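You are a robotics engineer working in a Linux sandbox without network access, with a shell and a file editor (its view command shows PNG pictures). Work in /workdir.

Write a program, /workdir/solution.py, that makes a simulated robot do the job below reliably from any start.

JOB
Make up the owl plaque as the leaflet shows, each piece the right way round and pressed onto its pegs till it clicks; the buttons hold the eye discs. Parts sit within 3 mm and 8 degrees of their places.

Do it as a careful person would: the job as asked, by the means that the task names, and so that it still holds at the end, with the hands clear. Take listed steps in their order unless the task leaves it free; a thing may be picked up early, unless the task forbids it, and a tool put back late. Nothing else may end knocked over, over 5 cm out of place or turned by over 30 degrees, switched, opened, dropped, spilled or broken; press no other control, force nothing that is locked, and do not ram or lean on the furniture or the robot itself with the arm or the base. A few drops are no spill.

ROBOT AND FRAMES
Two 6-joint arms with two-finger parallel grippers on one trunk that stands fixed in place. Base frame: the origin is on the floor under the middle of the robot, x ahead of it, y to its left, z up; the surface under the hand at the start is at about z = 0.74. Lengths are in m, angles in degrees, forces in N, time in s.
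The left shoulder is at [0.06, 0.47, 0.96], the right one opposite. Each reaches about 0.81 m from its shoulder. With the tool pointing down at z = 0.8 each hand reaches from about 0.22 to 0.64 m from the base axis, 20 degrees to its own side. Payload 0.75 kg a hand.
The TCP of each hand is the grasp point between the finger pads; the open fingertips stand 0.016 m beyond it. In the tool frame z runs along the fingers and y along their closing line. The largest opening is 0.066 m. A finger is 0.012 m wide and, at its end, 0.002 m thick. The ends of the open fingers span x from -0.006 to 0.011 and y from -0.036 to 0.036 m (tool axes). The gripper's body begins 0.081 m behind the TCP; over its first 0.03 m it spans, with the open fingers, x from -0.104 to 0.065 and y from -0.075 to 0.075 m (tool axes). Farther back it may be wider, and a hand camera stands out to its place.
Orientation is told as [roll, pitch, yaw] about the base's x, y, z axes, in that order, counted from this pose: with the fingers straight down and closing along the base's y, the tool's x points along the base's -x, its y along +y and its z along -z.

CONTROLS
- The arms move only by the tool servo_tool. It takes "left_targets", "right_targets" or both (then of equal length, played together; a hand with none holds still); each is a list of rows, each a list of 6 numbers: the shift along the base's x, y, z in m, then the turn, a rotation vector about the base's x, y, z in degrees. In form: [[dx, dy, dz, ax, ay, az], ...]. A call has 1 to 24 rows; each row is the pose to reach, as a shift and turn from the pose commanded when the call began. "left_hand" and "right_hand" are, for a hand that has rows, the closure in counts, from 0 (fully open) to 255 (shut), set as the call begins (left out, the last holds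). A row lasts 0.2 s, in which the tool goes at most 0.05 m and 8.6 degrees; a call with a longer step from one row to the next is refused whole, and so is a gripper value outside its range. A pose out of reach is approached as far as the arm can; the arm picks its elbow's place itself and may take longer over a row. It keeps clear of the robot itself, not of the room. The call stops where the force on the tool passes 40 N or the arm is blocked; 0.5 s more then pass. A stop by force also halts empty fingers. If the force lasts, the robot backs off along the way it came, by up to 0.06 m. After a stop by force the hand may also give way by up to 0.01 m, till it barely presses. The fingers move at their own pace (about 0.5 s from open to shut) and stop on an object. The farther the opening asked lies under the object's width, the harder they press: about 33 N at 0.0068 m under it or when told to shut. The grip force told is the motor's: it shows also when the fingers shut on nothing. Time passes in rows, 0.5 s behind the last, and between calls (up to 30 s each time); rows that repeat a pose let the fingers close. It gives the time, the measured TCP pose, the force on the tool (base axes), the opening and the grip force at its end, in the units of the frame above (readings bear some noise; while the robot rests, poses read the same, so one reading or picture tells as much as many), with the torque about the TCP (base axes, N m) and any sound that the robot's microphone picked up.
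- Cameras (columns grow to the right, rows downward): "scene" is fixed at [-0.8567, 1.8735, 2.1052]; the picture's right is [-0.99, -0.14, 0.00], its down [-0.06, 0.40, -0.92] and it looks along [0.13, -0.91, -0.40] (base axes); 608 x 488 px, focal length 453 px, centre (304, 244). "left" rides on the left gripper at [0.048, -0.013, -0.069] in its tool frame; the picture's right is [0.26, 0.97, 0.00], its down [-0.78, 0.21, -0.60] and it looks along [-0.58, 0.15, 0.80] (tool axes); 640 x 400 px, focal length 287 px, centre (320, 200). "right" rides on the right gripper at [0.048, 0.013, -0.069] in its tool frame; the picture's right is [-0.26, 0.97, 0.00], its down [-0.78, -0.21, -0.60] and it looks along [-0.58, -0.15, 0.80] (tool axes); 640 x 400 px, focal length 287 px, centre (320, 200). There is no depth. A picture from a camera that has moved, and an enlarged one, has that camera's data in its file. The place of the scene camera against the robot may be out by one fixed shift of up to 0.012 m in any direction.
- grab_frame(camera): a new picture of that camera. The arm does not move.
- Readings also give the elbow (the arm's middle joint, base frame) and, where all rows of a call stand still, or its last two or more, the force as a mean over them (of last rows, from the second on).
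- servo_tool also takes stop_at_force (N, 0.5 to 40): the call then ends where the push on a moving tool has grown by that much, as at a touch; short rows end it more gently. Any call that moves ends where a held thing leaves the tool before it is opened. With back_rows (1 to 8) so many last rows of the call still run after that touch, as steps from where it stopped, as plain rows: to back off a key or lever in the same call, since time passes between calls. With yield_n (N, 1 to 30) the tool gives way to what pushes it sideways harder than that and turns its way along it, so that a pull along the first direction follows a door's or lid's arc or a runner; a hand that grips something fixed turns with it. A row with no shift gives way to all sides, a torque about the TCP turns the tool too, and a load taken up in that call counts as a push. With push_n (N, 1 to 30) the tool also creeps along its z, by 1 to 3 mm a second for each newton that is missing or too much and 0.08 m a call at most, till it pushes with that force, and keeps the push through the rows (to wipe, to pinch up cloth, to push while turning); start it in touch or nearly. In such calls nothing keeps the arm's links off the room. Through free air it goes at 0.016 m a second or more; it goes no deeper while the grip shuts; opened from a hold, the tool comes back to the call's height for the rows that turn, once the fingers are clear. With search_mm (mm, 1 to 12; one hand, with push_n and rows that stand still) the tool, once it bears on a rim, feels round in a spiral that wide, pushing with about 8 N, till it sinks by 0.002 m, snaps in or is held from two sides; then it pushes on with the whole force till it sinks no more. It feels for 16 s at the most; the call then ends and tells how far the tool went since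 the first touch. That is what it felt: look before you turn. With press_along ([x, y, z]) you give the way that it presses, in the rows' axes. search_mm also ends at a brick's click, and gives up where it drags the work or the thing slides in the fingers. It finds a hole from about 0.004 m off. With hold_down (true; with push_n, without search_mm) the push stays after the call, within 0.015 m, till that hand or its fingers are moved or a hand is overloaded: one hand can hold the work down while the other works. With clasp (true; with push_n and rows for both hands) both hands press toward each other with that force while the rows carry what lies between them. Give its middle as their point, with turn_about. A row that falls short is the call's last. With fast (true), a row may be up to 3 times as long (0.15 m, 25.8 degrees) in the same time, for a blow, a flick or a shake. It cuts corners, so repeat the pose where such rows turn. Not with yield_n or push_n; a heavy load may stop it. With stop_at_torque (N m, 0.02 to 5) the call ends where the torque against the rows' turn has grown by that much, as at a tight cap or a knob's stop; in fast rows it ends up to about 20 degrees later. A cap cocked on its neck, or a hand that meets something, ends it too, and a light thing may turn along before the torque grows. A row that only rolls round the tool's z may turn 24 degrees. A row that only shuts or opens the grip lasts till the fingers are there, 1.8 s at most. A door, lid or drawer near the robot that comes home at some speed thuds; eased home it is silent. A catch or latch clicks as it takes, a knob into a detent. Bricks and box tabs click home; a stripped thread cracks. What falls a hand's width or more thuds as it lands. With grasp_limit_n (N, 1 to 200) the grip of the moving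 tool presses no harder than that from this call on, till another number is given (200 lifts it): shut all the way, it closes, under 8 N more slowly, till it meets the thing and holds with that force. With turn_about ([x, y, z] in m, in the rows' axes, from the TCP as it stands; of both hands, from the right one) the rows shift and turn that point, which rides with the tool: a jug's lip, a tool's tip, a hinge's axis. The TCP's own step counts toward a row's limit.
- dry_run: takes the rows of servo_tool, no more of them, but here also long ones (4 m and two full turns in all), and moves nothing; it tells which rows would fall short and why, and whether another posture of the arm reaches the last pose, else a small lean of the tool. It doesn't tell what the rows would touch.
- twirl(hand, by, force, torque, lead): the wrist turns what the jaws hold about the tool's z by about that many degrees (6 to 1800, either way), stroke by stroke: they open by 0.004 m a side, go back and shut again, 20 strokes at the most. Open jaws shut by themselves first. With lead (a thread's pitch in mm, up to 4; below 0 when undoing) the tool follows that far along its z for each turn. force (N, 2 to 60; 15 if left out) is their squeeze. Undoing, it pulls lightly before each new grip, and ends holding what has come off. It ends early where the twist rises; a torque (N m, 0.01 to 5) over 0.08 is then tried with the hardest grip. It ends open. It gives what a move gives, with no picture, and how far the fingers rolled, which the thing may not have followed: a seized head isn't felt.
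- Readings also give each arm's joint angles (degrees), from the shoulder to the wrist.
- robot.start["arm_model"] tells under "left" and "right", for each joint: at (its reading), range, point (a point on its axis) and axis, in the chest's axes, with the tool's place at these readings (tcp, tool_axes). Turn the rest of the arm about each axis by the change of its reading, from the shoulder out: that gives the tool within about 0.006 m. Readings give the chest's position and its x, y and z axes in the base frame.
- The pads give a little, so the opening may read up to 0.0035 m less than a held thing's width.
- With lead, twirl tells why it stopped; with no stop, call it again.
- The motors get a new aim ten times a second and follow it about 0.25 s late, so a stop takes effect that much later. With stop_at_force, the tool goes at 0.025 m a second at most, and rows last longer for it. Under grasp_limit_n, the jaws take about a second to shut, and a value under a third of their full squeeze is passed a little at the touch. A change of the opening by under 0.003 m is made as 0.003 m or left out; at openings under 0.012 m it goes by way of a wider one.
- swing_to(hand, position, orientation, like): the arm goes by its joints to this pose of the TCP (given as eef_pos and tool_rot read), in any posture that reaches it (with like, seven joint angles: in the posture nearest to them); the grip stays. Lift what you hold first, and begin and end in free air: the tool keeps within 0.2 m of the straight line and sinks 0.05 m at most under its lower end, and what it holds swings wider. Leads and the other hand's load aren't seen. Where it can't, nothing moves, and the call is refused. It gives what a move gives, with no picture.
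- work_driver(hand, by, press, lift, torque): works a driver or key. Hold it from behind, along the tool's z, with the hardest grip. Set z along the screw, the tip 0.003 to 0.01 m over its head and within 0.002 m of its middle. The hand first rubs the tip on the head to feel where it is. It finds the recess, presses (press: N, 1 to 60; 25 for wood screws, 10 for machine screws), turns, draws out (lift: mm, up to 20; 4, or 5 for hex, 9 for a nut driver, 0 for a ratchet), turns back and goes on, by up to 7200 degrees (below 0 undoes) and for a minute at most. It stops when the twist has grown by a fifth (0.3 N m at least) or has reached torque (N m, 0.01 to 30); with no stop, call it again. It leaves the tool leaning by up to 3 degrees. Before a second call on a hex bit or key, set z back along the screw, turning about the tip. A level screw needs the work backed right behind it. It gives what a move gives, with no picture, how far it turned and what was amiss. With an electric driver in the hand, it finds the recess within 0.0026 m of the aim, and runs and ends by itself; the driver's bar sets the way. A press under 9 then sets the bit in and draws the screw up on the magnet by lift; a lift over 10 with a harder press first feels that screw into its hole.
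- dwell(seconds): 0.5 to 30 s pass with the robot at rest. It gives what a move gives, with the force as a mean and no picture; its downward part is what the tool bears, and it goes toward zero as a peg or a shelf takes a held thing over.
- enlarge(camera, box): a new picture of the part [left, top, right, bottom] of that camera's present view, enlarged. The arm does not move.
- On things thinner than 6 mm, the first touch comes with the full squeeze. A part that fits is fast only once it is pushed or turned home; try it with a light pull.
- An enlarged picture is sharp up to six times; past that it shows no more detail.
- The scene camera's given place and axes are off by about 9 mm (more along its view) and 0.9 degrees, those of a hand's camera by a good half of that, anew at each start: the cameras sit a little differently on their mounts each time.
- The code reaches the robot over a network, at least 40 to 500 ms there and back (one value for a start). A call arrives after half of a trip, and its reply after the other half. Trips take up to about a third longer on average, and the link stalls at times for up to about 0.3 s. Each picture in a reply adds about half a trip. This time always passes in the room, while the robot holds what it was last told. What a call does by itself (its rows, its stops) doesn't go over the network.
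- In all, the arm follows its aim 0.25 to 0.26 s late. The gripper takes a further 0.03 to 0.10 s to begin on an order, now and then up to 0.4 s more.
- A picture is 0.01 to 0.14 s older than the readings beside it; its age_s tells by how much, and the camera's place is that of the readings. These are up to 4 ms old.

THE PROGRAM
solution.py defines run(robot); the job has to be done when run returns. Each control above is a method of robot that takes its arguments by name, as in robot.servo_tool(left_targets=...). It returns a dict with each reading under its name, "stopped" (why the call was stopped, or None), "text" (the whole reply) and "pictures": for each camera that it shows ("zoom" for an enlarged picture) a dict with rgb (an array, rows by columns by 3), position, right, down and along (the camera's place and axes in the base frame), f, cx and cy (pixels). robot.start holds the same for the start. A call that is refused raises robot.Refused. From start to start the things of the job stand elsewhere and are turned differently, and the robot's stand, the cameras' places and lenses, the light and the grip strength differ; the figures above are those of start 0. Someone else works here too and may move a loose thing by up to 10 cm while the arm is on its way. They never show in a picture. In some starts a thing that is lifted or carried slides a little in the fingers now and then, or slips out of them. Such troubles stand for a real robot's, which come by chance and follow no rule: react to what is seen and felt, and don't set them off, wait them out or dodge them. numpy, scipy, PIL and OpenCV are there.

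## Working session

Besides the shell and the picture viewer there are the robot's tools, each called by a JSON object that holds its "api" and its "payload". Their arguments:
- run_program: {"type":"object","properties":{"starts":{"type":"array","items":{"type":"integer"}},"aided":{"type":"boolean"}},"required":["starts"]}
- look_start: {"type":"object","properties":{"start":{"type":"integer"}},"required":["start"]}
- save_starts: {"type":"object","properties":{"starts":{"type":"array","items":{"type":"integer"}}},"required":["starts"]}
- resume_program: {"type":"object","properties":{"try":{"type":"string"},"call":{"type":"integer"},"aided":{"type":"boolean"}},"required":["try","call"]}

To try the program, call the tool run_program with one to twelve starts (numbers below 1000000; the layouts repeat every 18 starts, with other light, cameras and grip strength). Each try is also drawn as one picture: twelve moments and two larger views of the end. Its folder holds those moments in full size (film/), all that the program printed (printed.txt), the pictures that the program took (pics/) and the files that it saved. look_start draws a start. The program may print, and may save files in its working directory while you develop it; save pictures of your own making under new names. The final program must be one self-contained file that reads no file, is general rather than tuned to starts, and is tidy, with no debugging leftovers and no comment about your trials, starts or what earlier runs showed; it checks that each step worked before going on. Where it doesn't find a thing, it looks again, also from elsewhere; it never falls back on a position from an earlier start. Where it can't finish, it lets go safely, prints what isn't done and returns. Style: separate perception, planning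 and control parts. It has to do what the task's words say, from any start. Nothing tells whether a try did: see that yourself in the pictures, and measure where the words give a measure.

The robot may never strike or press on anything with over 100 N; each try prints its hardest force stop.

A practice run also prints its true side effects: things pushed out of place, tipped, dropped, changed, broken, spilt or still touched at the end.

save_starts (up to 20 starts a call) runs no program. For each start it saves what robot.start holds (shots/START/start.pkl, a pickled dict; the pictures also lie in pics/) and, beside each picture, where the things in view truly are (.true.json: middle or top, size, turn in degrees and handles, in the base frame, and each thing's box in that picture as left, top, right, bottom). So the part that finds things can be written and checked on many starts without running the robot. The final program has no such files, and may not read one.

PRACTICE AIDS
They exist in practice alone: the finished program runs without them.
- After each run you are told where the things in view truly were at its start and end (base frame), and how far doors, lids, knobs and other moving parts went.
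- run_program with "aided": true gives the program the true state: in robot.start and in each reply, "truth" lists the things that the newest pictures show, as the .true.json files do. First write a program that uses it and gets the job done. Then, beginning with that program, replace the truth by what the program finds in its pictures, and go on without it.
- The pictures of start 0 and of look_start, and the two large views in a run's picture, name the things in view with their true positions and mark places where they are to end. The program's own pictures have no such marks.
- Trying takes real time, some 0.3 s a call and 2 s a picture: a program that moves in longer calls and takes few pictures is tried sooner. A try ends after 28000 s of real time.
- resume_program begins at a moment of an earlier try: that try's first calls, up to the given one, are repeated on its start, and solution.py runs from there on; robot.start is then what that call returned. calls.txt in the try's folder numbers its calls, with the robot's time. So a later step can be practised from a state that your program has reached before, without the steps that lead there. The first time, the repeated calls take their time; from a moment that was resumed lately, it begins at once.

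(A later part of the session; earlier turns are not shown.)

{"api": "run_program", "payload": {"starts": [144,145,146,147,148,149,150,151,152,153,154,155]}}

```text
start 144: the program ran to its end; ended at 951 s after 650 calls; force stops 0; side effects: none; picture: runs/050_start144/film.png
truly, at the start (base frame, m): owl back board middle [0.296, 0.022, 0.753], turned -99.0 degrees; eye disc middle [0.454, 0.223, 0.745], turned -84.0 degrees; eye disc middle [0.427, -0.113, 0.745], turned 11.0 degrees; owl perch middle [0.246, -0.194, 0.745], turned -82.0 degrees; owl belly middle [0.337, 0.201, 0.745], turned -84.0 degrees; owl wing middle [0.443, 0.307, 0.745], turned -127.0 degrees; owl wing middle [0.34, -0.178, 0.745], turned 76.0 degrees; eye button middle [0.428, -0.336, 0.745], turned -80.0 degrees; eye button middle [0.326, -0.109, 0.745], turned 138.0 degrees; owl leaflet middle [0.622, 0.053, 0.873], turned -89.0 degrees
truly, at the end (base frame, m): owl back board middle [0.31, 0.029, 0.753], turned -97.0 degrees; eye disc middle [0.369, 0.053, 0.754], turned -79.0 degrees; eye disc middle [0.361, -0.008, 0.754], turned 46.0 degrees; owl belly middle [0.272, 0.034, 0.755], turned -98.0 degrees; owl beak middle [0.328, 0.027, 0.755], turned -96.0 degrees; owl wing middle [0.287, 0.084, 0.755], turned -97.0 degrees; owl wing middle [0.274, -0.018, 0.755], turned -97.0 degrees; eye button middle [0.368, 0.053, 0.765], turned -70.0 degrees; ribbon reel middle [0.338, 0.585, 0.749], turned -110.0 degrees; pink mailer right inner wall middle [0.215, 0.626, 0.741], turned to 0.0 degrees (shut 90.0, open 0.0); pink mailer right wall top middle [0.215, 0.66, 0.741], turned to 0.0 degrees (shut 90.0, open 0.0); pink mailer right back ear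 middle [0.304, 0.704, 0.741], turned to 0.0 degrees (shut 90.0, open 0.0); pink mailer right outer wall middle [0.215, 0.695, 0.741], turned to -0.0 degrees (shut 90.0, open 0.0); pink mailer right lid wing middle [0.395, 0.715, 0.741], turned to 0.0 degrees (shut 90.0, open 0.0); pink mailer right front ear middle [0.126, 0.704, 0.741], turned to -0.0 degrees (shut 90.0, open 0.0); brass reel pin middle [0.383, -0.779, 0.777], turned 90.0 degrees
truly, parts that move: pink mailer right inner wall turns from 90 (shut) to 0 (open) degrees: 0 at the start, 0 to 0 on the way, 0 at the end; pink mailer right wall top turns from 90 (shut) to 0 (open) degrees: 0 at the start, 0 to 0 on the way, 0 at the end; pink mailer right back ear turns from 90 (shut) to 0 (open) degrees: 0 at the start, 0 to 0 on the way, 0 at the end; pink mailer right outer wall turns from 90 (shut) to 0 (open) degrees: -0 at the start, -0 to -0 on the way, -0 at the end; pink mailer right lid wing turns from 90 (shut) to 0 (open) degrees: 0 at the start, 0 to 0 on the way, 0 at the end; pink mailer right front ear turns from 90 (shut) to 0 (open) degrees: -0 at the start, -0 to -0 on the way, -0 at the end
Trying again: the right arm was stopped: stopped in row 5 (right hand): the held thing left the tool; the commanded pose is now the measured one.
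The owl plaque is made up.

start 145: the program ran to its end; ended at 875 s after 565 calls; force stops 0; side effects: none; picture: runs/050_start145/film.png
truly, at the start (base frame, m): owl back board middle [0.323, 0.163, 0.753], turned 71.0 degrees; eye disc middle [0.311, 0.374, 0.745], turned 169.0 degrees; eye disc middle [0.33, -0.052, 0.745], turned 157.0 degrees; owl perch middle [0.252, -0.238, 0.745], turned 155.0 degrees; owl beak middle [0.487, 0.159, 0.745], turned 35.0 degrees; owl wing middle [0.469, 0.361, 0.745], turned 103.0 degrees; owl wing middle [0.382, -0.216, 0.745], turned -136.0 degrees; eye button middle [0.541, -0.208, 0.745], turned -35.0 degrees; eye button middle [0.406, 0.021, 0.745], turned -129.0 degrees; owl leaflet middle [0.632, 0.052, 0.873], turned -90.0 degrees
truly, at the end (base frame, m): owl back board middle [0.336, 0.154, 0.753], turned 70.0 degrees; eye disc middle [0.295, 0.202, 0.754], turned 150.0 degrees; eye disc middle [0.274, 0.143, 0.754], turned 18.0 degrees; owl perch middle [0.428, 0.121, 0.755], turned -110.0 degrees; owl belly middle [0.372, 0.141, 0.755], turned 70.0 degrees; owl beak middle [0.318, 0.16, 0.755], turned 69.0 degrees; owl wing middle [0.347, 0.096, 0.755], turned 70.0 degrees; owl wing middle [0.381, 0.192, 0.755], turned 71.0 degrees; eye button middle [0.295, 0.201, 0.765], turned 92.0 degrees; bead box middle [0.188, 0.585, 0.749], turned -82.0 degrees; ribbon reel middle [0.338, 0.635, 0.749], turned -110.0 degrees; pink mailer right inner wall middle [0.216, 0.676, 0.741], turned to 0.0 degrees (shut 90.0, open 0.0); brass reel pin middle [0.383, -0.729, 0.777], turned 90.0 degrees; pink mailer right wall top middle [0.216, 0.71, 0.741], turned to 0.0 degrees (shut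 90.0, open 0.0); large cotton reel middle [0.303, -0.745, 0.761], turned 90.0 degrees; large cotton reel middle [0.218, -0.75, 0.761], turned 90.0 degrees
truly, parts that move: pink mailer right inner wall turns from 90 (shut) to 0 (open) degrees: 0 at the start, 0 to 0 on the way, 0 at the end; pink mailer right wall top turns from 90 (shut) to 0 (open) degrees: 0 at the start, 0 to 0 on the way, 0 at the end; pink mailer right back ear turns from 90 (shut) to 0 (open) degrees: 0 at the start, 0 to 0 on the way, 0 at the end; pink mailer right outer wall turns from 90 (shut) to 0 (open) degrees: -0 at the start, -0 to -0 on the way, -0 at the end; pink mailer right lid wing turns from 90 (shut) to 0 (open) degrees: 0 at the start, 0 to 0 on the way, 0 at the end; pink mailer right front ear turns from 90 (shut) to 0 (open) degrees: -0 at the start, -0 to -0 on the way, -0 at the end
The owl plaque is made up.

start 146: the program ran to its end; ended at 629 s after 416 calls; force stops 0; side effects: none; picture: runs/050_start146/film.png
truly, at the start (base frame, m): owl back board middle [0.339, -0.013, 0.753], turned 80.0 degrees; eye disc middle [0.464, 0.265, 0.745], turned -163.0 degrees; eye disc middle [0.517, -0.161, 0.745], turned 105.0 degrees; owl perch middle [0.373, -0.247, 0.745], turned -121.0 degrees; owl belly middle [0.449, 0.152, 0.745], turned -166.0 degrees; owl beak middle [0.33, 0.166, 0.745], turned 173.0 degrees; owl wing middle [0.551, 0.213, 0.745], turned 177.0 degrees; owl wing middle [0.357, -0.349, 0.745], turned -82.0 degrees; eye button middle [0.543, -0.047, 0.745], turned -133.0 degrees; eye button middle [0.644, -0.285, 0.745], turned -162.0 degrees; owl leaflet middle [0.682, -0.03, 0.873], turned -90.0 degrees
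truly, at the end (base frame, m): owl back board middle [0.348, -0.013, 0.753], turned 78.0 degrees; eye disc middle [0.301, 0.029, 0.754], turned 143.0 degrees; eye disc middle [0.288, -0.032, 0.754], turned 133.0 degrees; owl perch middle [0.444, -0.033, 0.755], turned 78.0 degrees; owl belly middle [0.385, -0.02, 0.755], turned 78.0 degrees; owl beak middle [0.33, -0.009, 0.755], turned 78.0 degrees; owl wing middle [0.388, 0.031, 0.755], turned 79.0 degrees; owl wing middle [0.367, -0.069, 0.755], turned 78.0 degrees; eye button middle [0.301, 0.029, 0.765], turned -26.0 degrees; bead box middle [0.238, 0.485, 0.749], turned -82.0 degrees; ribbon reel middle [0.388, 0.535, 0.749], turned -110.0 degrees; pink mailer right inner wall middle [0.266, 0.576, 0.741], turned to 0.0 degrees (shut 90.0, open 0.0); pink mailer right wall top middle [0.266, 0.61, 0.741], turned to 0.0 degrees (shut 90.0, open 0.0); pink mailer right outer wall middle [0.266, 0.645, 0.741], turned to -0.0 degrees (shut 90.0, open 0.0); pink mailer right back ear middle [0.355, 0.654, 0.741], turned to 0.0 degrees (shut 90.0, open 0.0); pink mailer right front ear middle [0.176, 0.654, 0.741], turned to -0.0 degrees (shut 90.0, open 0.0)
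truly, parts that move: pink mailer right inner wall turns from 90 (shut) to 0 (open) degrees: 0 at the start, 0 to 0 on the way, 0 at the end; pink mailer right wall top turns from 90 (shut) to 0 (open) degrees: 0 at the start, 0 to 0 on the way, 0 at the end; pink mailer right outer wall turns from 90 (shut) to 0 (open) degrees: -0 at the start, -0 to -0 on the way, -0 at the end; pink mailer right back ear turns from 90 (shut) to 0 (open) degrees: 0 at the start, 0 to 0 on the way, 0 at the end; pink mailer right front ear turns from 90 (shut) to 0 (open) degrees: -0 at the start, -0 to -0 on the way, -0 at the end; pink mailer right lid wing turns from 90 (shut) to 0 (open) degrees: 0 at the start, 0 to 0 on the way, 0 at the end
The owl plaque is made up.

start 147: the program ran to its end; ended at 691 s after 595 calls; force stops 0; side effects: none; picture: runs/050_start147/film.png
truly, at the start (base frame, m): owl back board middle [0.38, 0.012, 0.753], turned -90.0 degrees; eye disc middle [0.347, 0.258, 0.745], turned -118.0 degrees; eye disc middle [0.292, -0.271, 0.745], turned 53.0 degrees; owl perch middle [0.375, -0.178, 0.745], turned 29.0 degrees; owl belly middle [0.377, 0.163, 0.745], turned -141.0 degrees; owl beak middle [0.505, 0.134, 0.745], turned -177.0 degrees; owl wing middle [0.456, 0.287, 0.745], turned 118.0 degrees; owl wing middle [0.504, -0.301, 0.745], turned 28.0 degrees; eye button middle [0.538, -0.136, 0.745], turned -1.0 degrees; eye button middle [0.531, -0.032, 0.745], turned -179.0 degrees; owl leaflet middle [0.682, 0.02, 0.873], turned -90.0 degrees
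truly, at the end (base frame, m): owl back board middle [0.392, 0.004, 0.753], turned -91.0 degrees; eye disc middle [0.447, 0.034, 0.754], turned 80.0 degrees; eye disc middle [0.446, -0.028, 0.754], turned -149.0 degrees; owl perch middle [0.293, 0.005, 0.755], turned 89.0 degrees; owl belly middle [0.353, 0.004, 0.755], turned -91.0 degrees; owl beak middle [0.41, 0.004, 0.755], turned -91.0 degrees; owl wing middle [0.362, 0.055, 0.755], turned -91.0 degrees; owl wing middle [0.361, -0.047, 0.755], turned -91.0 degrees; ribbon reel middle [0.388, 0.585, 0.749], turned -110.0 degrees; pink mailer right inner wall middle [0.266, 0.626, 0.741], turned to 0.0 degrees (shut 90.0, open 0.0); pink mailer right wall top middle [0.266, 0.66, 0.741], turned to 0.0 degrees (shut 90.0, open 0.0); pink mailer right outer wall middle [0.266, 0.695, 0.741], turned to -0.0 degrees (shut 90.0, open 0.0); pink mailer right back ear middle [0.355, 0.704, 0.741], turned to 0.0 degrees (shut 90.0, open 0.0); pink mailer right front ear middle [0.176, 0.704, 0.741], turned to -0.0 degrees (shut 90.0, open 0.0); pink mailer right lid wing middle [0.446, 0.715, 0.741], turned to 0.0 degrees (shut 90.0, open 0.0); brass reel pin middle [0.433, -0.779, 0.777], turned 90.0 degrees
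truly, parts that move: pink mailer right inner wall turns from 90 (shut) to 0 (open) degrees: 0 at the start, 0 to 0 on the way, 0 at the end; pink mailer right wall top turns from 90 (shut) to 0 (open) degrees: 0 at the start, 0 to 0 on the way, 0 at the end; pink mailer right outer wall turns from 90 (shut) to 0 (open) degrees: -0 at the start, -0 to -0 on the way, -0 at the end; pink mailer right back ear turns from 90 (shut) to 0 (open) degrees: 0 at the start, 0 to 0 on the way, 0 at the end; pink mailer right front ear turns from 90 (shut) to 0 (open) degrees: -0 at the start, -0 to -0 on the way, -0 at the end; pink mailer right lid wing turns from 90 (shut) to 0 (open) degrees: 0 at the start, 0 to 0 on the way, 0 at the end; pink mailer back wall turns from 90 (shut) to 0 (open) degrees: -0 at the start, -0 to -0 on the way, -0 at the end
Trying again: the belly does not go onto its pegs.
The owl plaque is made up.

start 148: the program ran to its end; ended at 743 s after 526 calls; force stops 0; side effects: none; picture: runs/050_start148/film.png
truly, at the start (base frame, m): owl back board middle [0.399, 0.045, 0.753], turned -101.0 degrees; eye disc middle [0.567, -0.091, 0.745], turned -1.0 degrees; eye disc middle [0.483, -0.145, 0.745], turned -6.0 degrees; owl perch middle [0.649, -0.251, 0.745], turned 24.0 degrees; owl belly middle [0.351, 0.193, 0.745], turned 77.0 degrees; owl beak middle [0.544, 0.228, 0.745], turned -170.0 degrees; owl wing middle [0.455, 0.222, 0.745], turned 5.0 degrees; owl wing middle [0.422, -0.183, 0.745], turned -7.0 degrees; eye button middle [0.301, -0.277, 0.745], turned -48.0 degrees; eye button middle [0.527, -0.223, 0.745], turned -40.0 degrees; owl leaflet middle [0.719, 0.068, 0.873], turned -94.0 degrees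; bead box middle [0.288, 0.535, 0.749], turned -82.0 degrees
truly, at the end (base frame, m): owl back board middle [0.406, 0.046, 0.753], turned -102.0 degrees; eye disc middle [0.453, 0.004, 0.754], turned 46.0 degrees; eye disc middle [0.466, 0.065, 0.754], turned 44.0 degrees; owl perch middle [0.31, 0.066, 0.755], turned 78.0 degrees; owl belly middle [0.369, 0.054, 0.755], turned -102.0 degrees; owl beak middle [0.424, 0.042, 0.755], turned -101.0 degrees; owl wing middle [0.387, 0.102, 0.755], turned -102.0 degrees; owl wing middle [0.366, 0.002, 0.755], turned -101.0 degrees; eye button middle [0.453, 0.004, 0.765], turned 122.0 degrees; eye button middle [0.466, 0.065, 0.765], turned -12.0 degrees; bead box middle [0.288, 0.535, 0.749], turned -82.0 degrees; pink mailer right inner wall middle [0.316, 0.626, 0.741], turned to 0.0 degrees (shut 90.0, open 0.0); ribbon reel middle [0.438, 0.585, 0.749], turned -110.0 degrees; pink mailer right wall top middle [0.316, 0.66, 0.741], turned to 0.0 degrees (shut 90.0, open 0.0); pink mailer right outer wall middle [0.316, 0.695, 0.741], turned to -0.0 degrees (shut 90.0, open 0.0); pink mailer right front ear middle [0.226, 0.704, 0.741], turned to -0.0 degrees (shut 90.0, open 0.0)
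truly, parts that move: pink mailer right inner wall turns from 90 (shut) to 0 (open) degrees: 0 at the start, 0 to 0 on the way, 0 at the end; pink mailer right wall top turns from 90 (shut) to 0 (open) degrees: 0 at the start, 0 to 0 on the way, 0 at the end; pink mailer right outer wall turns from 90 (shut) to 0 (open) degrees: -0 at the start, -0 to -0 on the way, -0 at the end; pink mailer right front ear turns from 90 (shut) to 0 (open) degrees: -0 at the start, -0 to -0 on the way, -0 at the end; pink mailer right back ear turns from 90 (shut) to 0 (open) degrees: 0 at the start, 0 to 0 on the way, 0 at the end; pink mailer right lid wing turns from 90 (shut) to 0 (open) degrees: 0 at the start, 0 to 0 on the way, 0 at the end
The owl plaque is made up.

start 149: the program ran to its end; ended at 659 s after 464 calls; force stops 0; side effects: none; picture: runs/050_start149/film.png
truly, at the start (base frame, m): owl back board middle [0.318, 0.04, 0.753], turned -79.0 degrees; eye disc middle [0.411, 0.242, 0.745], turned -142.0 degrees; eye disc middle [0.237, -0.146, 0.745], turned 124.0 degrees; owl perch middle [0.331, -0.201, 0.745], turned -67.0 degrees; owl belly middle [0.307, 0.261, 0.745], turned -59.0 degrees; owl beak middle [0.487, 0.271, 0.745], turned 92.0 degrees; owl wing middle [0.388, 0.354, 0.745], turned 84.0 degrees; owl wing middle [0.495, -0.22, 0.745], turned 8.0 degrees; eye button middle [0.244, -0.243, 0.745], turned 41.0 degrees; eye button middle [0.48, -0.06, 0.745], turned 134.0 degrees; owl leaflet middle [0.62, 0.085, 0.873], turned -92.0 degrees
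truly, at the end (base frame, m): owl back board middle [0.323, 0.033, 0.753], turned -80.0 degrees; eye disc middle [0.372, 0.073, 0.754], turned -171.0 degrees; eye disc middle [0.383, 0.012, 0.754], turned 34.0 degrees; owl perch middle [0.227, 0.015, 0.755], turned 100.0 degrees; owl belly middle [0.286, 0.026, 0.755], turned -80.0 degrees; owl beak middle [0.341, 0.036, 0.755], turned -84.0 degrees; owl wing middle [0.285, 0.078, 0.755], turned -80.0 degrees; owl wing middle [0.302, -0.023, 0.755], turned -80.0 degrees; eye button middle [0.372, 0.073, 0.765], turned 164.0 degrees; ribbon reel middle [0.338, 0.585, 0.749], turned -110.0 degrees; pink mailer right inner wall middle [0.216, 0.626, 0.741], turned to 0.0 degrees (shut 90.0, open 0.0); pink mailer right wall top middle [0.216, 0.66, 0.741], turned to 0.0 degrees (shut 90.0, open 0.0); pink mailer right back ear middle [0.305, 0.704, 0.741], turned to 0.0 degrees (shut 90.0, open 0.0); pink mailer right outer wall middle [0.216, 0.695, 0.741], turned to -0.0 degrees (shut 90.0, open 0.0); pink mailer right lid wing middle [0.396, 0.715, 0.741], turned to 0.0 degrees (shut 90.0, open 0.0); pink mailer right front ear middle [0.126, 0.704, 0.741], turned to -0.0 degrees (shut 90.0, open 0.0)
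truly, parts that move: pink mailer right inner wall turns from 90 (shut) to 0 (open) degrees: 0 at the start, 0 to 0 on the way, 0 at the end; pink mailer right wall top turns from 90 (shut) to 0 (open) degrees: 0 at the start, 0 to 0 on the way, 0 at the end; pink mailer right back ear turns from 90 (shut) to 0 (open) degrees: 0 at the start, 0 to 0 on the way, 0 at the end; pink mailer right outer wall turns from 90 (shut) to 0 (open) degrees: -0 at the start, -0 to -0 on the way, -0 at the end; pink mailer right lid wing turns from 90 (shut) to 0 (open) degrees: 0 at the start, 0 to 0 on the way, 0 at the end; pink mailer right front ear turns from 90 (shut) to 0 (open) degrees: -0 at the start, -0 to -0 on the way, -0 at the end; pink mailer back wall turns from 90 (shut) to 0 (open) degrees: -0 at the start, -0 to -0 on the way, -0 at the end
The owl plaque is made up.

start 150: the program ran to its end; ended at 963 s after 767 calls; force stops 0; side effects: none; picture: runs/050_start150/film.png
truly, at the start (base frame, m): owl back board middle [0.495, -0.12, 0.753], turned -82.0 degrees; eye disc middle [0.603, 0.198, 0.745], turned -33.0 degrees; eye disc middle [0.515, -0.314, 0.745], turned -113.0 degrees; owl perch middle [0.38, -0.294, 0.745], turned 131.0 degrees; owl belly middle [0.477, 0.186, 0.745], turned 9.0 degrees; owl beak middle [0.415, 0.055, 0.745], turned -64.0 degrees; owl wing middle [0.349, 0.175, 0.745], turned 10.0 degrees; owl wing middle [0.407, -0.404, 0.745], turned -134.0 degrees; eye button middle [0.584, -0.317, 0.745], turned -118.0 degrees; eye button middle [0.607, -0.419, 0.745], turned 151.0 degrees; bead box middle [0.288, 0.385, 0.749], turned -82.0 degrees; owl leaflet middle [0.732, -0.13, 0.873], turned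 -90.0 degrees
truly, at the end (base frame, m): owl back board middle [0.515, -0.1, 0.753], turned -82.0 degrees; eye disc middle [0.564, -0.061, 0.754], turned -46.0 degrees; owl perch middle [0.417, -0.115, 0.755], turned -82.0 degrees; owl belly middle [0.477, -0.106, 0.755], turned -82.0 degrees; owl wing middle [0.477, -0.054, 0.755], turned -82.0 degrees; owl wing middle [0.492, -0.155, 0.755], turned -81.0 degrees; pink mailer right inner wall middle [0.315, 0.476, 0.741], turned to 0.0 degrees (shut 90.0, open 0.0); bead box middle [0.288, 0.385, 0.749], turned -82.0 degrees; pink mailer right wall top middle [0.315, 0.51, 0.741], turned to 0.0 degrees (shut 90.0, open 0.0); pink mailer right outer wall middle [0.315, 0.545, 0.741], turned to -0.0 degrees (shut 90.0, open 0.0); pink mailer right front ear middle [0.226, 0.554, 0.741], turned to -0.0 degrees (shut 90.0, open 0.0); ribbon reel middle [0.438, 0.435, 0.749], turned -110.0 degrees; pink mailer right back ear middle [0.404, 0.554, 0.741], turned to 0.0 degrees (shut 90.0, open 0.0); pink mailer middle [0.315, 0.67, 0.741], turned -90.0 degrees; pink mailer front wall middle [0.225, 0.67, 0.741], turned to 0.0 degrees (shut 90.0, open 0.0); pink mailer right lid wing middle [0.495, 0.565, 0.741], turned to 0.0 degrees (shut 90.0, open 0.0)
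truly, parts that move: pink mailer right inner wall turns from 90 (shut) to 0 (open) degrees: 0 at the start, 0 to 0 on the way, 0 at the end; pink mailer right wall top turns from 90 (shut) to 0 (open) degrees: 0 at the start, 0 to 0 on the way, 0 at the end; pink mailer right outer wall turns from 90 (shut) to 0 (open) degrees: -0 at the start, -0 to -0 on the way, -0 at the end; pink mailer right front ear turns from 90 (shut) to 0 (open) degrees: -0 at the start, -0 to -0 on the way, -0 at the end; pink mailer right back ear turns from 90 (shut) to 0 (open) degrees: 0 at the start, 0 to 0 on the way, 0 at the end; pink mailer right lid wing turns from 90 (shut) to 0 (open) degrees: 0 at the start, 0 to 0 on the way, 0 at the end; pink mailer front wall turns from 90 (shut) to 0 (open) degrees: 0 at the start, 0 to 0 on the way, 0 at the end; pink mailer tuck flap turns from 90 (shut) to 0 (open) degrees: -0 at the start, -0 to -0 on the way, -0 at the end
Trying again: the wing does not go onto its pegs.
The owl plaque is made up.

start 151: the program ran to its end; ended at 661 s after 485 calls; force stops 0; side effects: none; picture: runs/050_start151/film.png
truly, at the start (base frame, m): owl back board middle [0.375, -0.07, 0.753], turned -86.0 degrees; eye disc middle [0.582, 0.22, 0.745], turned 133.0 degrees; eye disc middle [0.422, -0.252, 0.745], turned 5.0 degrees; owl perch middle [0.272, -0.339, 0.745], turned 124.0 degrees; owl belly middle [0.376, 0.085, 0.745], turned -24.0 degrees; owl beak middle [0.498, 0.081, 0.745], turned 158.0 degrees; owl wing middle [0.406, 0.177, 0.745], turned 96.0 degrees; owl wing middle [0.433, -0.318, 0.745], turned 104.0 degrees; eye button middle [0.36, -0.296, 0.745], turned -95.0 degrees; eye button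 middle [0.479, -0.242, 0.745], turned -85.0 degrees; owl leaflet middle [0.653, -0.098, 0.873], turned -93.0 degrees
truly, at the end (base frame, m): owl back board middle [0.384, -0.062, 0.753], turned -84.0 degrees; eye disc middle [0.435, -0.026, 0.754], turned 119.0 degrees; eye disc middle [0.442, -0.087, 0.754], turned -8.0 degrees; owl perch middle [0.286, -0.073, 0.755], turned -84.0 degrees; owl belly middle [0.346, -0.066, 0.755], turned -84.0 degrees; owl beak middle [0.402, -0.06, 0.755], turned -84.0 degrees; owl wing middle [0.348, -0.015, 0.755], turned -84.0 degrees; owl wing middle [0.359, -0.116, 0.755], turned -84.0 degrees; pink mailer right inner wall middle [0.266, 0.526, 0.741], turned to 0.0 degrees (shut 90.0, open 0.0); ribbon reel middle [0.388, 0.485, 0.749], turned -110.0 degrees; pink mailer right wall top middle [0.266, 0.56, 0.741], turned to 0.0 degrees (shut 90.0, open 0.0); pink mailer right outer wall middle [0.266, 0.595, 0.741], turned to -0.0 degrees (shut 90.0, open 0.0); pink mailer right back ear middle [0.355, 0.604, 0.741], turned to 0.0 degrees (shut 90.0, open 0.0); pink mailer right front ear middle [0.176, 0.604, 0.741], turned to -0.0 degrees (shut 90.0, open 0.0); pink mailer right lid wing middle [0.446, 0.615, 0.741], turned to 0.0 degrees (shut 90.0, open 0.0); pink mailer middle [0.266, 0.72, 0.741], turned -90.0 degrees
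truly, parts that move: pink mailer right inner wall turns from 90 (shut) to 0 (open) degrees: 0 at the start, 0 to 0 on the way, 0 at the end; pink mailer right wall top turns from 90 (shut) to 0 (open) degrees: 0 at the start, 0 to 0 on the way, 0 at the end; pink mailer right outer wall turns from 90 (shut) to 0 (open) degrees: -0 at the start, -0 to -0 on the way, -0 at the end; pink mailer right back ear turns from 90 (shut) to 0 (open) degrees: 0 at the start, 0 to 0 on the way, 0 at the end; pink mailer right front ear turns from 90 (shut) to 0 (open) degrees: -0 at the start, -0 to -0 on the way, -0 at the end; pink mailer right lid wing turns from 90 (shut) to 0 (open) degrees: 0 at the start, 0 to 0 on the way, 0 at the end; pink mailer back wall turns from 90 (shut) to 0 (open) degrees: -0 at the start, -0 to -0 on the way, -0 at the end
Trying again: the right arm was stopped: stopped in row 5 (right hand): the held thing left the tool; the commanded pose is now the measured one.
The owl plaque is made up.

start 152: the program ran to its end; ended at 652 s after 534 calls; force stops 0; side effects: none; picture: runs/050_start152/film.png
truly, at the start (base frame, m): owl back board middle [0.446, -0.03, 0.753], turned -90.0 degrees; eye disc middle [0.464, -0.165, 0.745], turned -123.0 degrees; eye disc middle [0.493, -0.353, 0.745], turned 168.0 degrees; owl perch middle [0.344, -0.245, 0.745], turned -51.0 degrees; owl belly middle [0.358, 0.123, 0.745], turned -49.0 degrees; owl beak middle [0.382, 0.248, 0.745], turned -25.0 degrees; owl wing middle [0.474, 0.195, 0.745], turned 21.0 degrees; owl wing middle [0.421, -0.375, 0.745], turned -7.0 degrees; eye button middle [0.372, -0.146, 0.745], turned -70.0 degrees; eye button middle [0.444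, -0.271, 0.745], turned -12.0 degrees; owl leaflet middle [0.703, -0.086, 0.873], turned -97.0 degrees; bead box middle [0.288, 0.485, 0.749], turned -82.0 degrees
truly, at the end (base frame, m): owl back board middle [0.455, -0.033, 0.753], turned -90.0 degrees; eye disc middle [0.51, -0.065, 0.754], turned -44.0 degrees; owl perch middle [0.357, -0.033, 0.755], turned -90.0 degrees; owl belly middle [0.417, -0.033, 0.755], turned -90.0 degrees; owl beak middle [0.473, -0.034, 0.755], turned -90.0 degrees; owl wing middle [0.425, 0.018, 0.755], turned -90.0 degrees; owl wing middle [0.424, -0.084, 0.755], turned -90.0 degrees; eye button middle [0.51, -0.065, 0.765], turned 90.0 degrees; bead box middle [0.288, 0.485, 0.749], turned -82.0 degrees; pink mailer right inner wall middle [0.316, 0.576, 0.741], turned to 0.0 degrees (shut 90.0, open 0.0); ribbon reel middle [0.438, 0.535, 0.749], turned -110.0 degrees
truly, parts that move: pink mailer right inner wall turns from 90 (shut) to 0 (open) degrees: 0 at the start, 0 to 0 on the way, 0 at the end; pink mailer right wall top turns from 90 (shut) to 0 (open) degrees: 0 at the start, 0 to 0 on the way, 0 at the end; pink mailer right outer wall turns from 90 (shut) to 0 (open) degrees: -0 at the start, -0 to -0 on the way, -0 at the end; pink mailer right back ear turns from 90 (shut) to 0 (open) degrees: 0 at the start, 0 to 0 on the way, 0 at the end; pink mailer right lid wing turns from 90 (shut) to 0 (open) degrees: 0 at the start, 0 to 0 on the way, 0 at the end; pink mailer lid turns from 90 (shut) to 0 (open) degrees: -0 at the start, -0 to -0 on the way, -0 at the end
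The owl plaque is made up.

start 153: the program ran to its end; ended at 964 s after 674 calls; force stops 0; side effects: none; picture: runs/050_start153/film.png
truly, at the start (base frame, m): owl back board middle [0.339, -0.002, 0.753], turned -100.0 degrees; eye disc middle [0.446, 0.148, 0.745], turned 40.0 degrees; eye disc middle [0.321, -0.2, 0.745], turned 151.0 degrees; owl perch middle [0.279, -0.312, 0.745], turned -163.0 degrees; owl belly middle [0.326, 0.211, 0.745], turned 97.0 degrees; owl beak middle [0.39, 0.307, 0.745], turned 162.0 degrees; owl wing middle [0.458, 0.215, 0.745], turned 90.0 degrees; owl wing middle [0.518, -0.246, 0.745], turned 98.0 degrees; eye button middle [0.539, -0.171, 0.745], turned -142.0 degrees; owl leaflet middle [0.626, 0.118, 0.873], turned -90.0 degrees
truly, at the end (base frame, m): owl back board middle [0.372, 0.003, 0.753], turned -103.0 degrees; eye disc middle [0.432, 0.022, 0.754], turned -74.0 degrees; eye disc middle [0.418, -0.039, 0.754], turned 17.0 degrees; owl perch middle [0.276, 0.025, 0.755], turned 77.0 degrees; owl belly middle [0.335, 0.012, 0.755], turned -103.0 degrees; owl beak middle [0.39, -0.001, 0.755], turned -103.0 degrees; owl wing middle [0.354, 0.06, 0.755], turned -103.0 degrees; owl wing middle [0.331, -0.04, 0.755], turned -103.0 degrees; eye button middle [0.432, 0.021, 0.765], turned -9.0 degrees; eye button middle [0.419, -0.039, 0.765], turned -115.0 degrees; ribbon reel middle [0.338, 0.585, 0.749], turned -110.0 degrees; pink mailer right inner wall middle [0.216, 0.626, 0.741], turned to 0.0 degrees (shut 90.0, open 0.0); pink mailer right wall top middle [0.216, 0.66, 0.741], turned to 0.0 degrees (shut 90.0, open 0.0); pink mailer right back ear middle [0.305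, 0.704, 0.741], turned to 0.0 degrees (shut 90.0, open 0.0); pink mailer right outer wall middle [0.216, 0.695, 0.741], turned to -0.0 degrees (shut 90.0, open 0.0); pink mailer right lid wing middle [0.396, 0.715, 0.741], turned to 0.0 degrees (shut 90.0, open 0.0)
truly, parts that move: pink mailer right inner wall turns from 90 (shut) to 0 (open) degrees: 0 at the start, 0 to 0 on the way, 0 at the end; pink mailer right wall top turns from 90 (shut) to 0 (open) degrees: 0 at the start, 0 to 0 on the way, 0 at the end; pink mailer right back ear turns from 90 (shut) to 0 (open) degrees: 0 at the start, 0 to 0 on the way, 0 at the end; pink mailer right outer wall turns from 90 (shut) to 0 (open) degrees: -0 at the start, -0 to -0 on the way, -0 at the end; pink mailer right lid wing turns from 90 (shut) to 0 (open) degrees: 0 at the start, 0 to 0 on the way, 0 at the end; pink mailer right front ear turns from 90 (shut) to 0 (open) degrees: -0 at the start, -0 to -0 on the way, -0 at the end; pink mailer back wall turns from 90 (shut) to 0 (open) degrees: -0 at the start, -0 to -0 on the way, -0 at the end
Trying again: the perch does not go onto its pegs.
Trying again: the wing does not go onto its pegs.
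The owl plaque is made up.

start 154: the program ran to its end; ended at 679 s after 533 calls; force stops 0; side effects: none; picture: runs/050_start154/film.png
truly, at the start (base frame, m): owl back board middle [0.396, -0.13, 0.753], turned -90.0 degrees; eye disc middle [0.453, 0.073, 0.745], turned -121.0 degrees; eye disc middle [0.288, -0.436, 0.745], turned -31.0 degrees; owl perch middle [0.479, -0.372, 0.745], turned -171.0 degrees; owl wing middle [0.586, 0.149, 0.745], turned 143.0 degrees; owl wing middle [0.291, -0.266, 0.745], turned 111.0 degrees; eye button middle [0.393, -0.259, 0.745], turned 82.0 degrees; eye button middle [0.471, -0.251, 0.745], turned 61.0 degrees; owl leaflet middle [0.682, -0.13, 0.873], turned -90.0 degrees
truly, at the end (base frame, m): owl back board middle [0.413, -0.111, 0.753], turned -91.0 degrees; eye disc middle [0.467, -0.143, 0.754], turned 178.0 degrees; eye disc middle [0.468, -0.081, 0.754], turned -132.0 degrees; owl perch middle [0.315, -0.109, 0.755], turned -91.0 degrees; owl belly middle [0.375, -0.11, 0.755], turned -91.0 degrees; owl beak middle [0.431, -0.112, 0.755], turned -93.0 degrees; owl wing middle [0.381, -0.162, 0.755], turned -91.0 degrees; owl wing middle [0.384, -0.06, 0.755], turned -91.0 degrees; eye button middle [0.467, -0.144, 0.765], turned 100.0 degrees; eye button middle [0.468, -0.082, 0.765], turned 80.0 degrees; ribbon reel middle [0.388, 0.435, 0.749], turned -110.0 degrees; pink mailer right outer wall middle [0.265, 0.545, 0.741], turned to -0.0 degrees (shut 90.0, open 0.0); pink mailer right back ear middle [0.354, 0.554, 0.741], turned to 0.0 degrees (shut 90.0, open 0.0); pink mailer right lid wing middle [0.445, 0.565, 0.741], turned to 0.0 degrees (shut 90.0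, open 0.0); pink mailer middle [0.265, 0.67, 0.741], turned -90.0 degrees; pink mailer back wall middle [0.356, 0.67, 0.741], turned to -0.0 degrees (shut 90.0, open 0.0)
truly, parts that move: pink mailer right outer wall turns from 90 (shut) to 0 (open) degrees: -0 at the start, -0 to -0 on the way, -0 at the end; pink mailer right back ear turns from 90 (shut) to 0 (open) degrees: 0 at the start, 0 to 0 on the way, 0 at the end; pink mailer right lid wing turns from 90 (shut) to 0 (open) degrees: 0 at the start, 0 to 0 on the way, 0 at the end; pink mailer back wall turns from 90 (shut) to 0 (open) degrees: -0 at the start, -0 to -0 on the way, -0 at the end; pink mailer front wall turns from 90 (shut) to 0 (open) degrees: 0 at the start, 0 to 0 on the way, 0 at the end; pink mailer right inner wall turns from 90 (shut) to 0 (open) degrees: 0 at the start, 0 to 0 on the way, 0 at the end; pink mailer right wall top turns from 90 (shut) to 0 (open) degrees: 0 at the start, 0 to 0 on the way, 0 at the end; pink mailer right front ear turns from 90 (shut) to 0 (open) degrees: -0 at the start, -0 to -0 on the way, -0 at the end
The owl plaque is made up.

start 155: the program ran to its end; ended at 720 s after 599 calls; force stops 0; side effects: none; picture: runs/050_start155/film.png
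truly, at the start (base frame, m): owl back board middle [0.41, -0.027, 0.753], turned 105.0 degrees; eye disc middle [0.581, -0.229, 0.745], turned 80.0 degrees; eye disc middle [0.326, -0.25, 0.745], turned -157.0 degrees; owl perch middle [0.382, -0.376, 0.745], turned 50.0 degrees; owl belly middle [0.484, 0.208, 0.745], turned 84.0 degrees; owl beak middle [0.397, 0.23, 0.745], turned 127.0 degrees; owl wing middle [0.566, 0.145, 0.745], turned 13.0 degrees; owl wing middle [0.486, -0.288, 0.745], turned -159.0 degrees; eye button middle [0.585, -0.091, 0.745], turned -30.0 degrees; eye button middle [0.411, -0.259, 0.745], turned -84.0 degrees; bead box middle [0.288, 0.435, 0.749], turned -82.0 degrees; ribbon reel middle [0.438, 0.485, 0.749], turned -110.0 degrees; pink mailer right inner wall middle [0.316, 0.526, 0.741], turned to 0.0 degrees (shut 90.0, open 0.0)
truly, at the end (base frame, m): owl back board middle [0.42, -0.029, 0.753], turned 104.0 degrees; eye disc middle [0.36, -0.012, 0.754], turned 94.0 degrees; eye disc middle [0.375, -0.072, 0.754], turned -143.0 degrees; owl perch middle [0.516, -0.004, 0.755], turned 104.0 degrees; owl belly middle [0.458, -0.019, 0.755], turned 105.0 degrees; owl beak middle [0.403, -0.033, 0.755], turned 104.0 degrees; owl wing middle [0.437, 0.028, 0.755], turned 104.0 degrees; owl wing middle [0.462, -0.07, 0.755], turned 104.0 degrees; bead box middle [0.288, 0.435, 0.749], turned -82.0 degrees; pink mailer right inner wall middle [0.316, 0.526, 0.741], turned to 0.0 degrees (shut 90.0, open 0.0); pink mailer right wall top middle [0.316, 0.56, 0.741], turned to 0.0 degrees (shut 90.0, open 0.0); ribbon reel middle [0.438, 0.485, 0.749], turned -110.0 degrees; pink mailer right outer wall middle [0.316, 0.595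, 0.741], turned to -0.0 degrees (shut 90.0, open 0.0); pink mailer right front ear middle [0.226, 0.604, 0.741], turned to -0.0 degrees (shut 90.0, open 0.0); pink mailer right back ear middle [0.405, 0.604, 0.741], turned to 0.0 degrees (shut 90.0, open 0.0); pink mailer right lid wing middle [0.496, 0.615, 0.741], turned to 0.0 degrees (shut 90.0, open 0.0)
truly, parts that move: pink mailer right inner wall turns from 90 (shut) to 0 (open) degrees: 0 at the start, 0 to 0 on the way, 0 at the end; pink mailer right wall top turns from 90 (shut) to 0 (open) degrees: 0 at the start, 0 to 0 on the way, 0 at the end; pink mailer right outer wall turns from 90 (shut) to 0 (open) degrees: -0 at the start, -0 to -0 on the way, -0 at the end; pink mailer right front ear turns from 90 (shut) to 0 (open) degrees: -0 at the start, -0 to -0 on the way, -0 at the end; pink mailer right back ear turns from 90 (shut) to 0 (open) degrees: 0 at the start, 0 to 0 on the way, 0 at the end; pink mailer right lid wing turns from 90 (shut) to 0 (open) degrees: 0 at the start, 0 to 0 on the way, 0 at the end; pink mailer front wall turns from 90 (shut) to 0 (open) degrees: 0 at the start, 0 to 0 on the way, 0 at the end; pink mailer back wall turns from 90 (shut) to 0 (open) degrees: -0 at the start, -0 to -0 on the way, -0 at the end
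Trying again: the belly is not seen where it was.
The owl plaque is made up.
```

```bash
cd /workdir && cat dev/last.py && ls runs/050_start144 runs/050_start144/film && ls runs/050_start144/pics | tail -8 && cat runs/050_start144/printed.txt
```

```text
# usage: last.py k run... : sheet of the k-th last picture of each run
import sys,glob,os,numpy as np,cv2
from PIL import Image
k=int(sys.argv[1]); ims=[]
for r in sys.argv[2:]:
    for d in sorted(glob.glob(f'/workdir/runs/0{r}*')):
        fs=sorted(glob.glob(d+'/pics/*.png'),key=lambda f:int(os.path.basename(f).split('_')[0]))
        im=np.array(Image.open(fs[-k]).convert('RGB')); im=(255*(im/255)**.8).astype(np.uint8)[:320,80:560].copy()
        cv2.putText(im,d.split('_')[-1],(5,20),0,.7,(255,255,0),2); ims.append(im)
while len(ims)%3: ims.append(ims[0]*0)
Image.fromarray(np.vstack([np.hstack(ims[i:i+3]) for i in range(0,len(ims),3)])).save('/tmp/v/a.png')
runs/050_start144:
calls.txt
film
film.png
pics
printed.txt
solution.py

runs/050_start144/film:
00_0s.png
01_24s.png
02_68s.png
03_121s.png
04_177s.png
05_224s.png
06_315s.png
07_393s.png
08_539s.png
09_673s.png
10_874s.png
11_951s.png
690_right.json
690_right.png
693_right.json
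693_right.png
696_right.json
696_right.png
698_right.json
698_right.png
Trying again: the right arm was stopped: stopped in row 5 (right hand): the held thing left the tool; the commanded pose is now the measured one.
The owl plaque is made up.
```

```bash
cd /workdir && python dev/last.py 1 50 && ls -la /tmp/v/a.png
```

```text
-rw-r--r-- 1 agent agent 2713379 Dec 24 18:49 /tmp/v/a.png
```

View /tmp/v/a.png

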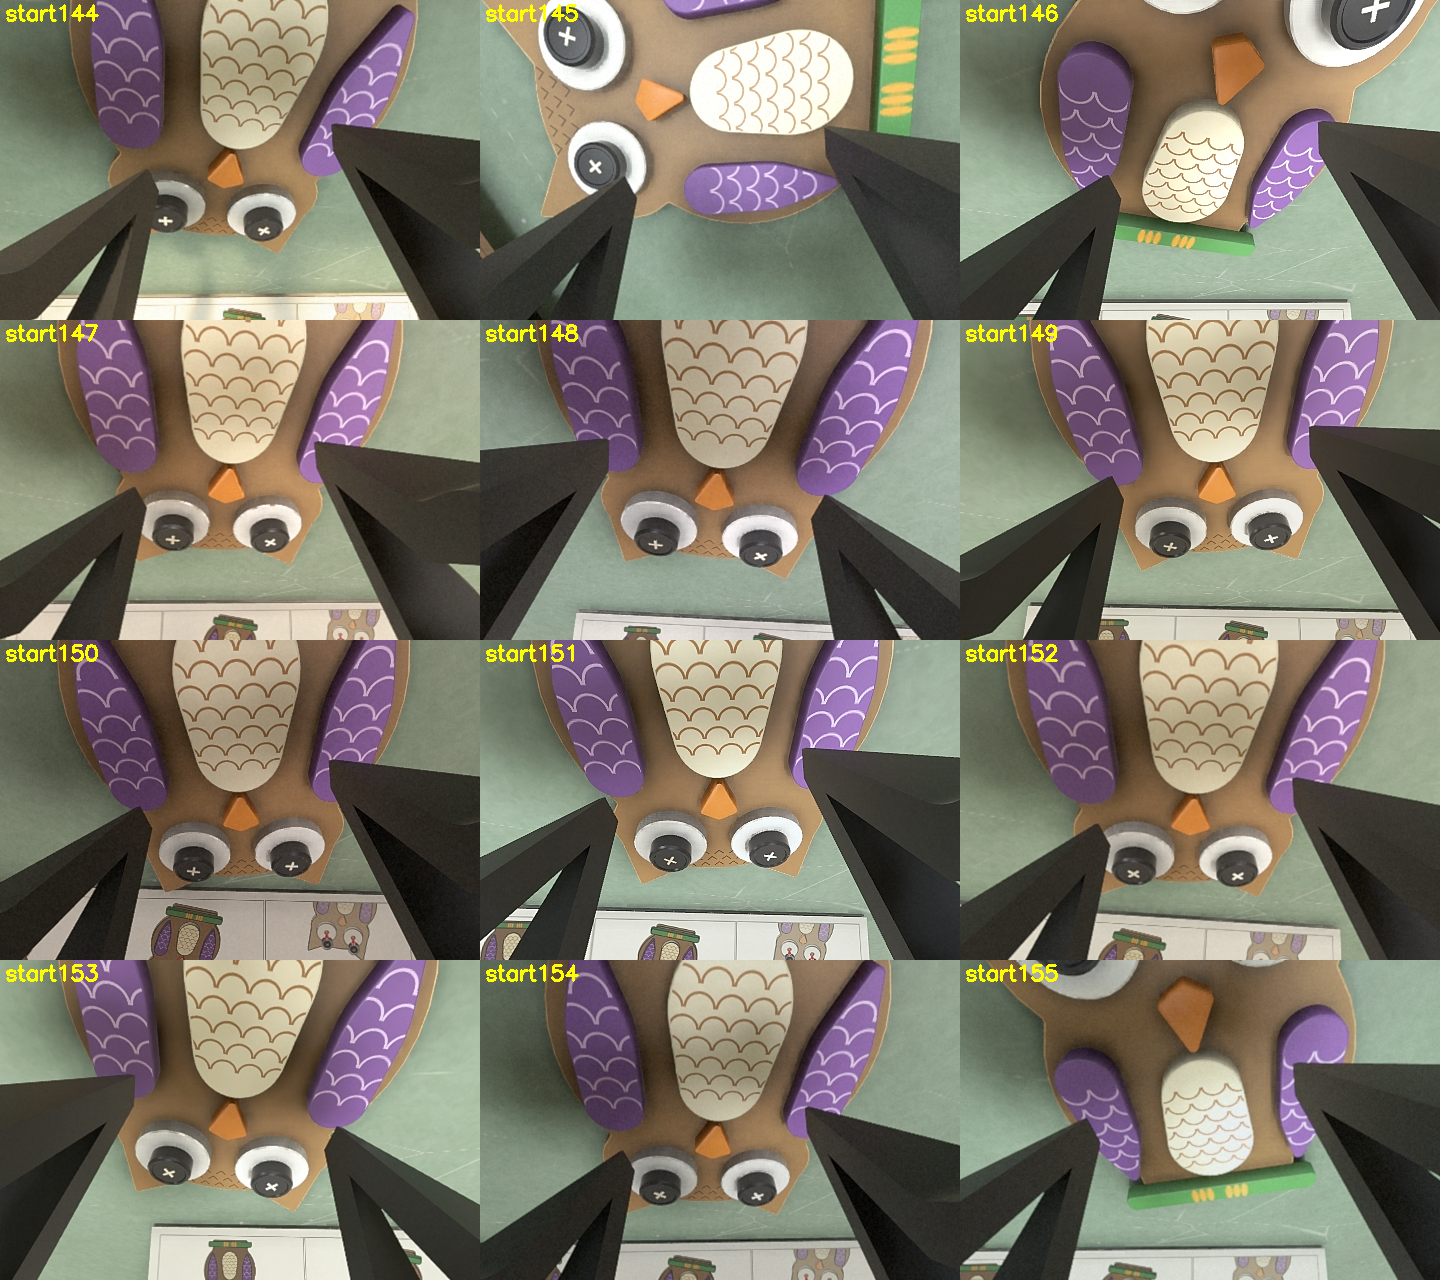

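```bash
cd /workdir && python dev/last.py 3 50 && head -5 runs/050_start144/calls.txt | cut -c1-300; for d in runs/050_*; do echo $d $(grep -ci click $d/calls.txt) $(grep -ci thud $d/calls.txt); done; grep -n "PLACES\|Place(" dev/src/10_parts.py | head -30
```

```text
1 1.9 s swing_to
2 4.2 s swing_to
3 6.4 s servo_tool
4 6.7 s grab_frame
5 9.5 s servo_tool
runs/050_start144 0 0
runs/050_start145 0 0
runs/050_start146 0 0
runs/050_start147 0 0
runs/050_start148 0 0
runs/050_start149 0 0
runs/050_start150 0 0
runs/050_start151 0 0
runs/050_start152 0 0
runs/050_start153 0 0
runs/050_start154 0 0
runs/050_start155 0 0
172:STEPS = [[Place(PERCH, -90, 0, yaw=90 * DEG)],
173:         [Place(BELLY, -30, 0)],
174:         [Place(BEAK, 26, 0)],
175:         [Place(WING, -22, y) for y in (51, -51)],
176:         [Place(DISC, x, y, peg_mm=17, clicks=False) for x, y in EYE_POSTS],
177:         [Place(BUTTON, x, y, SHOULDER_MM) for x, y in EYE_POSTS]]
178:PLACES = [place for step in STEPS for place in step]
```

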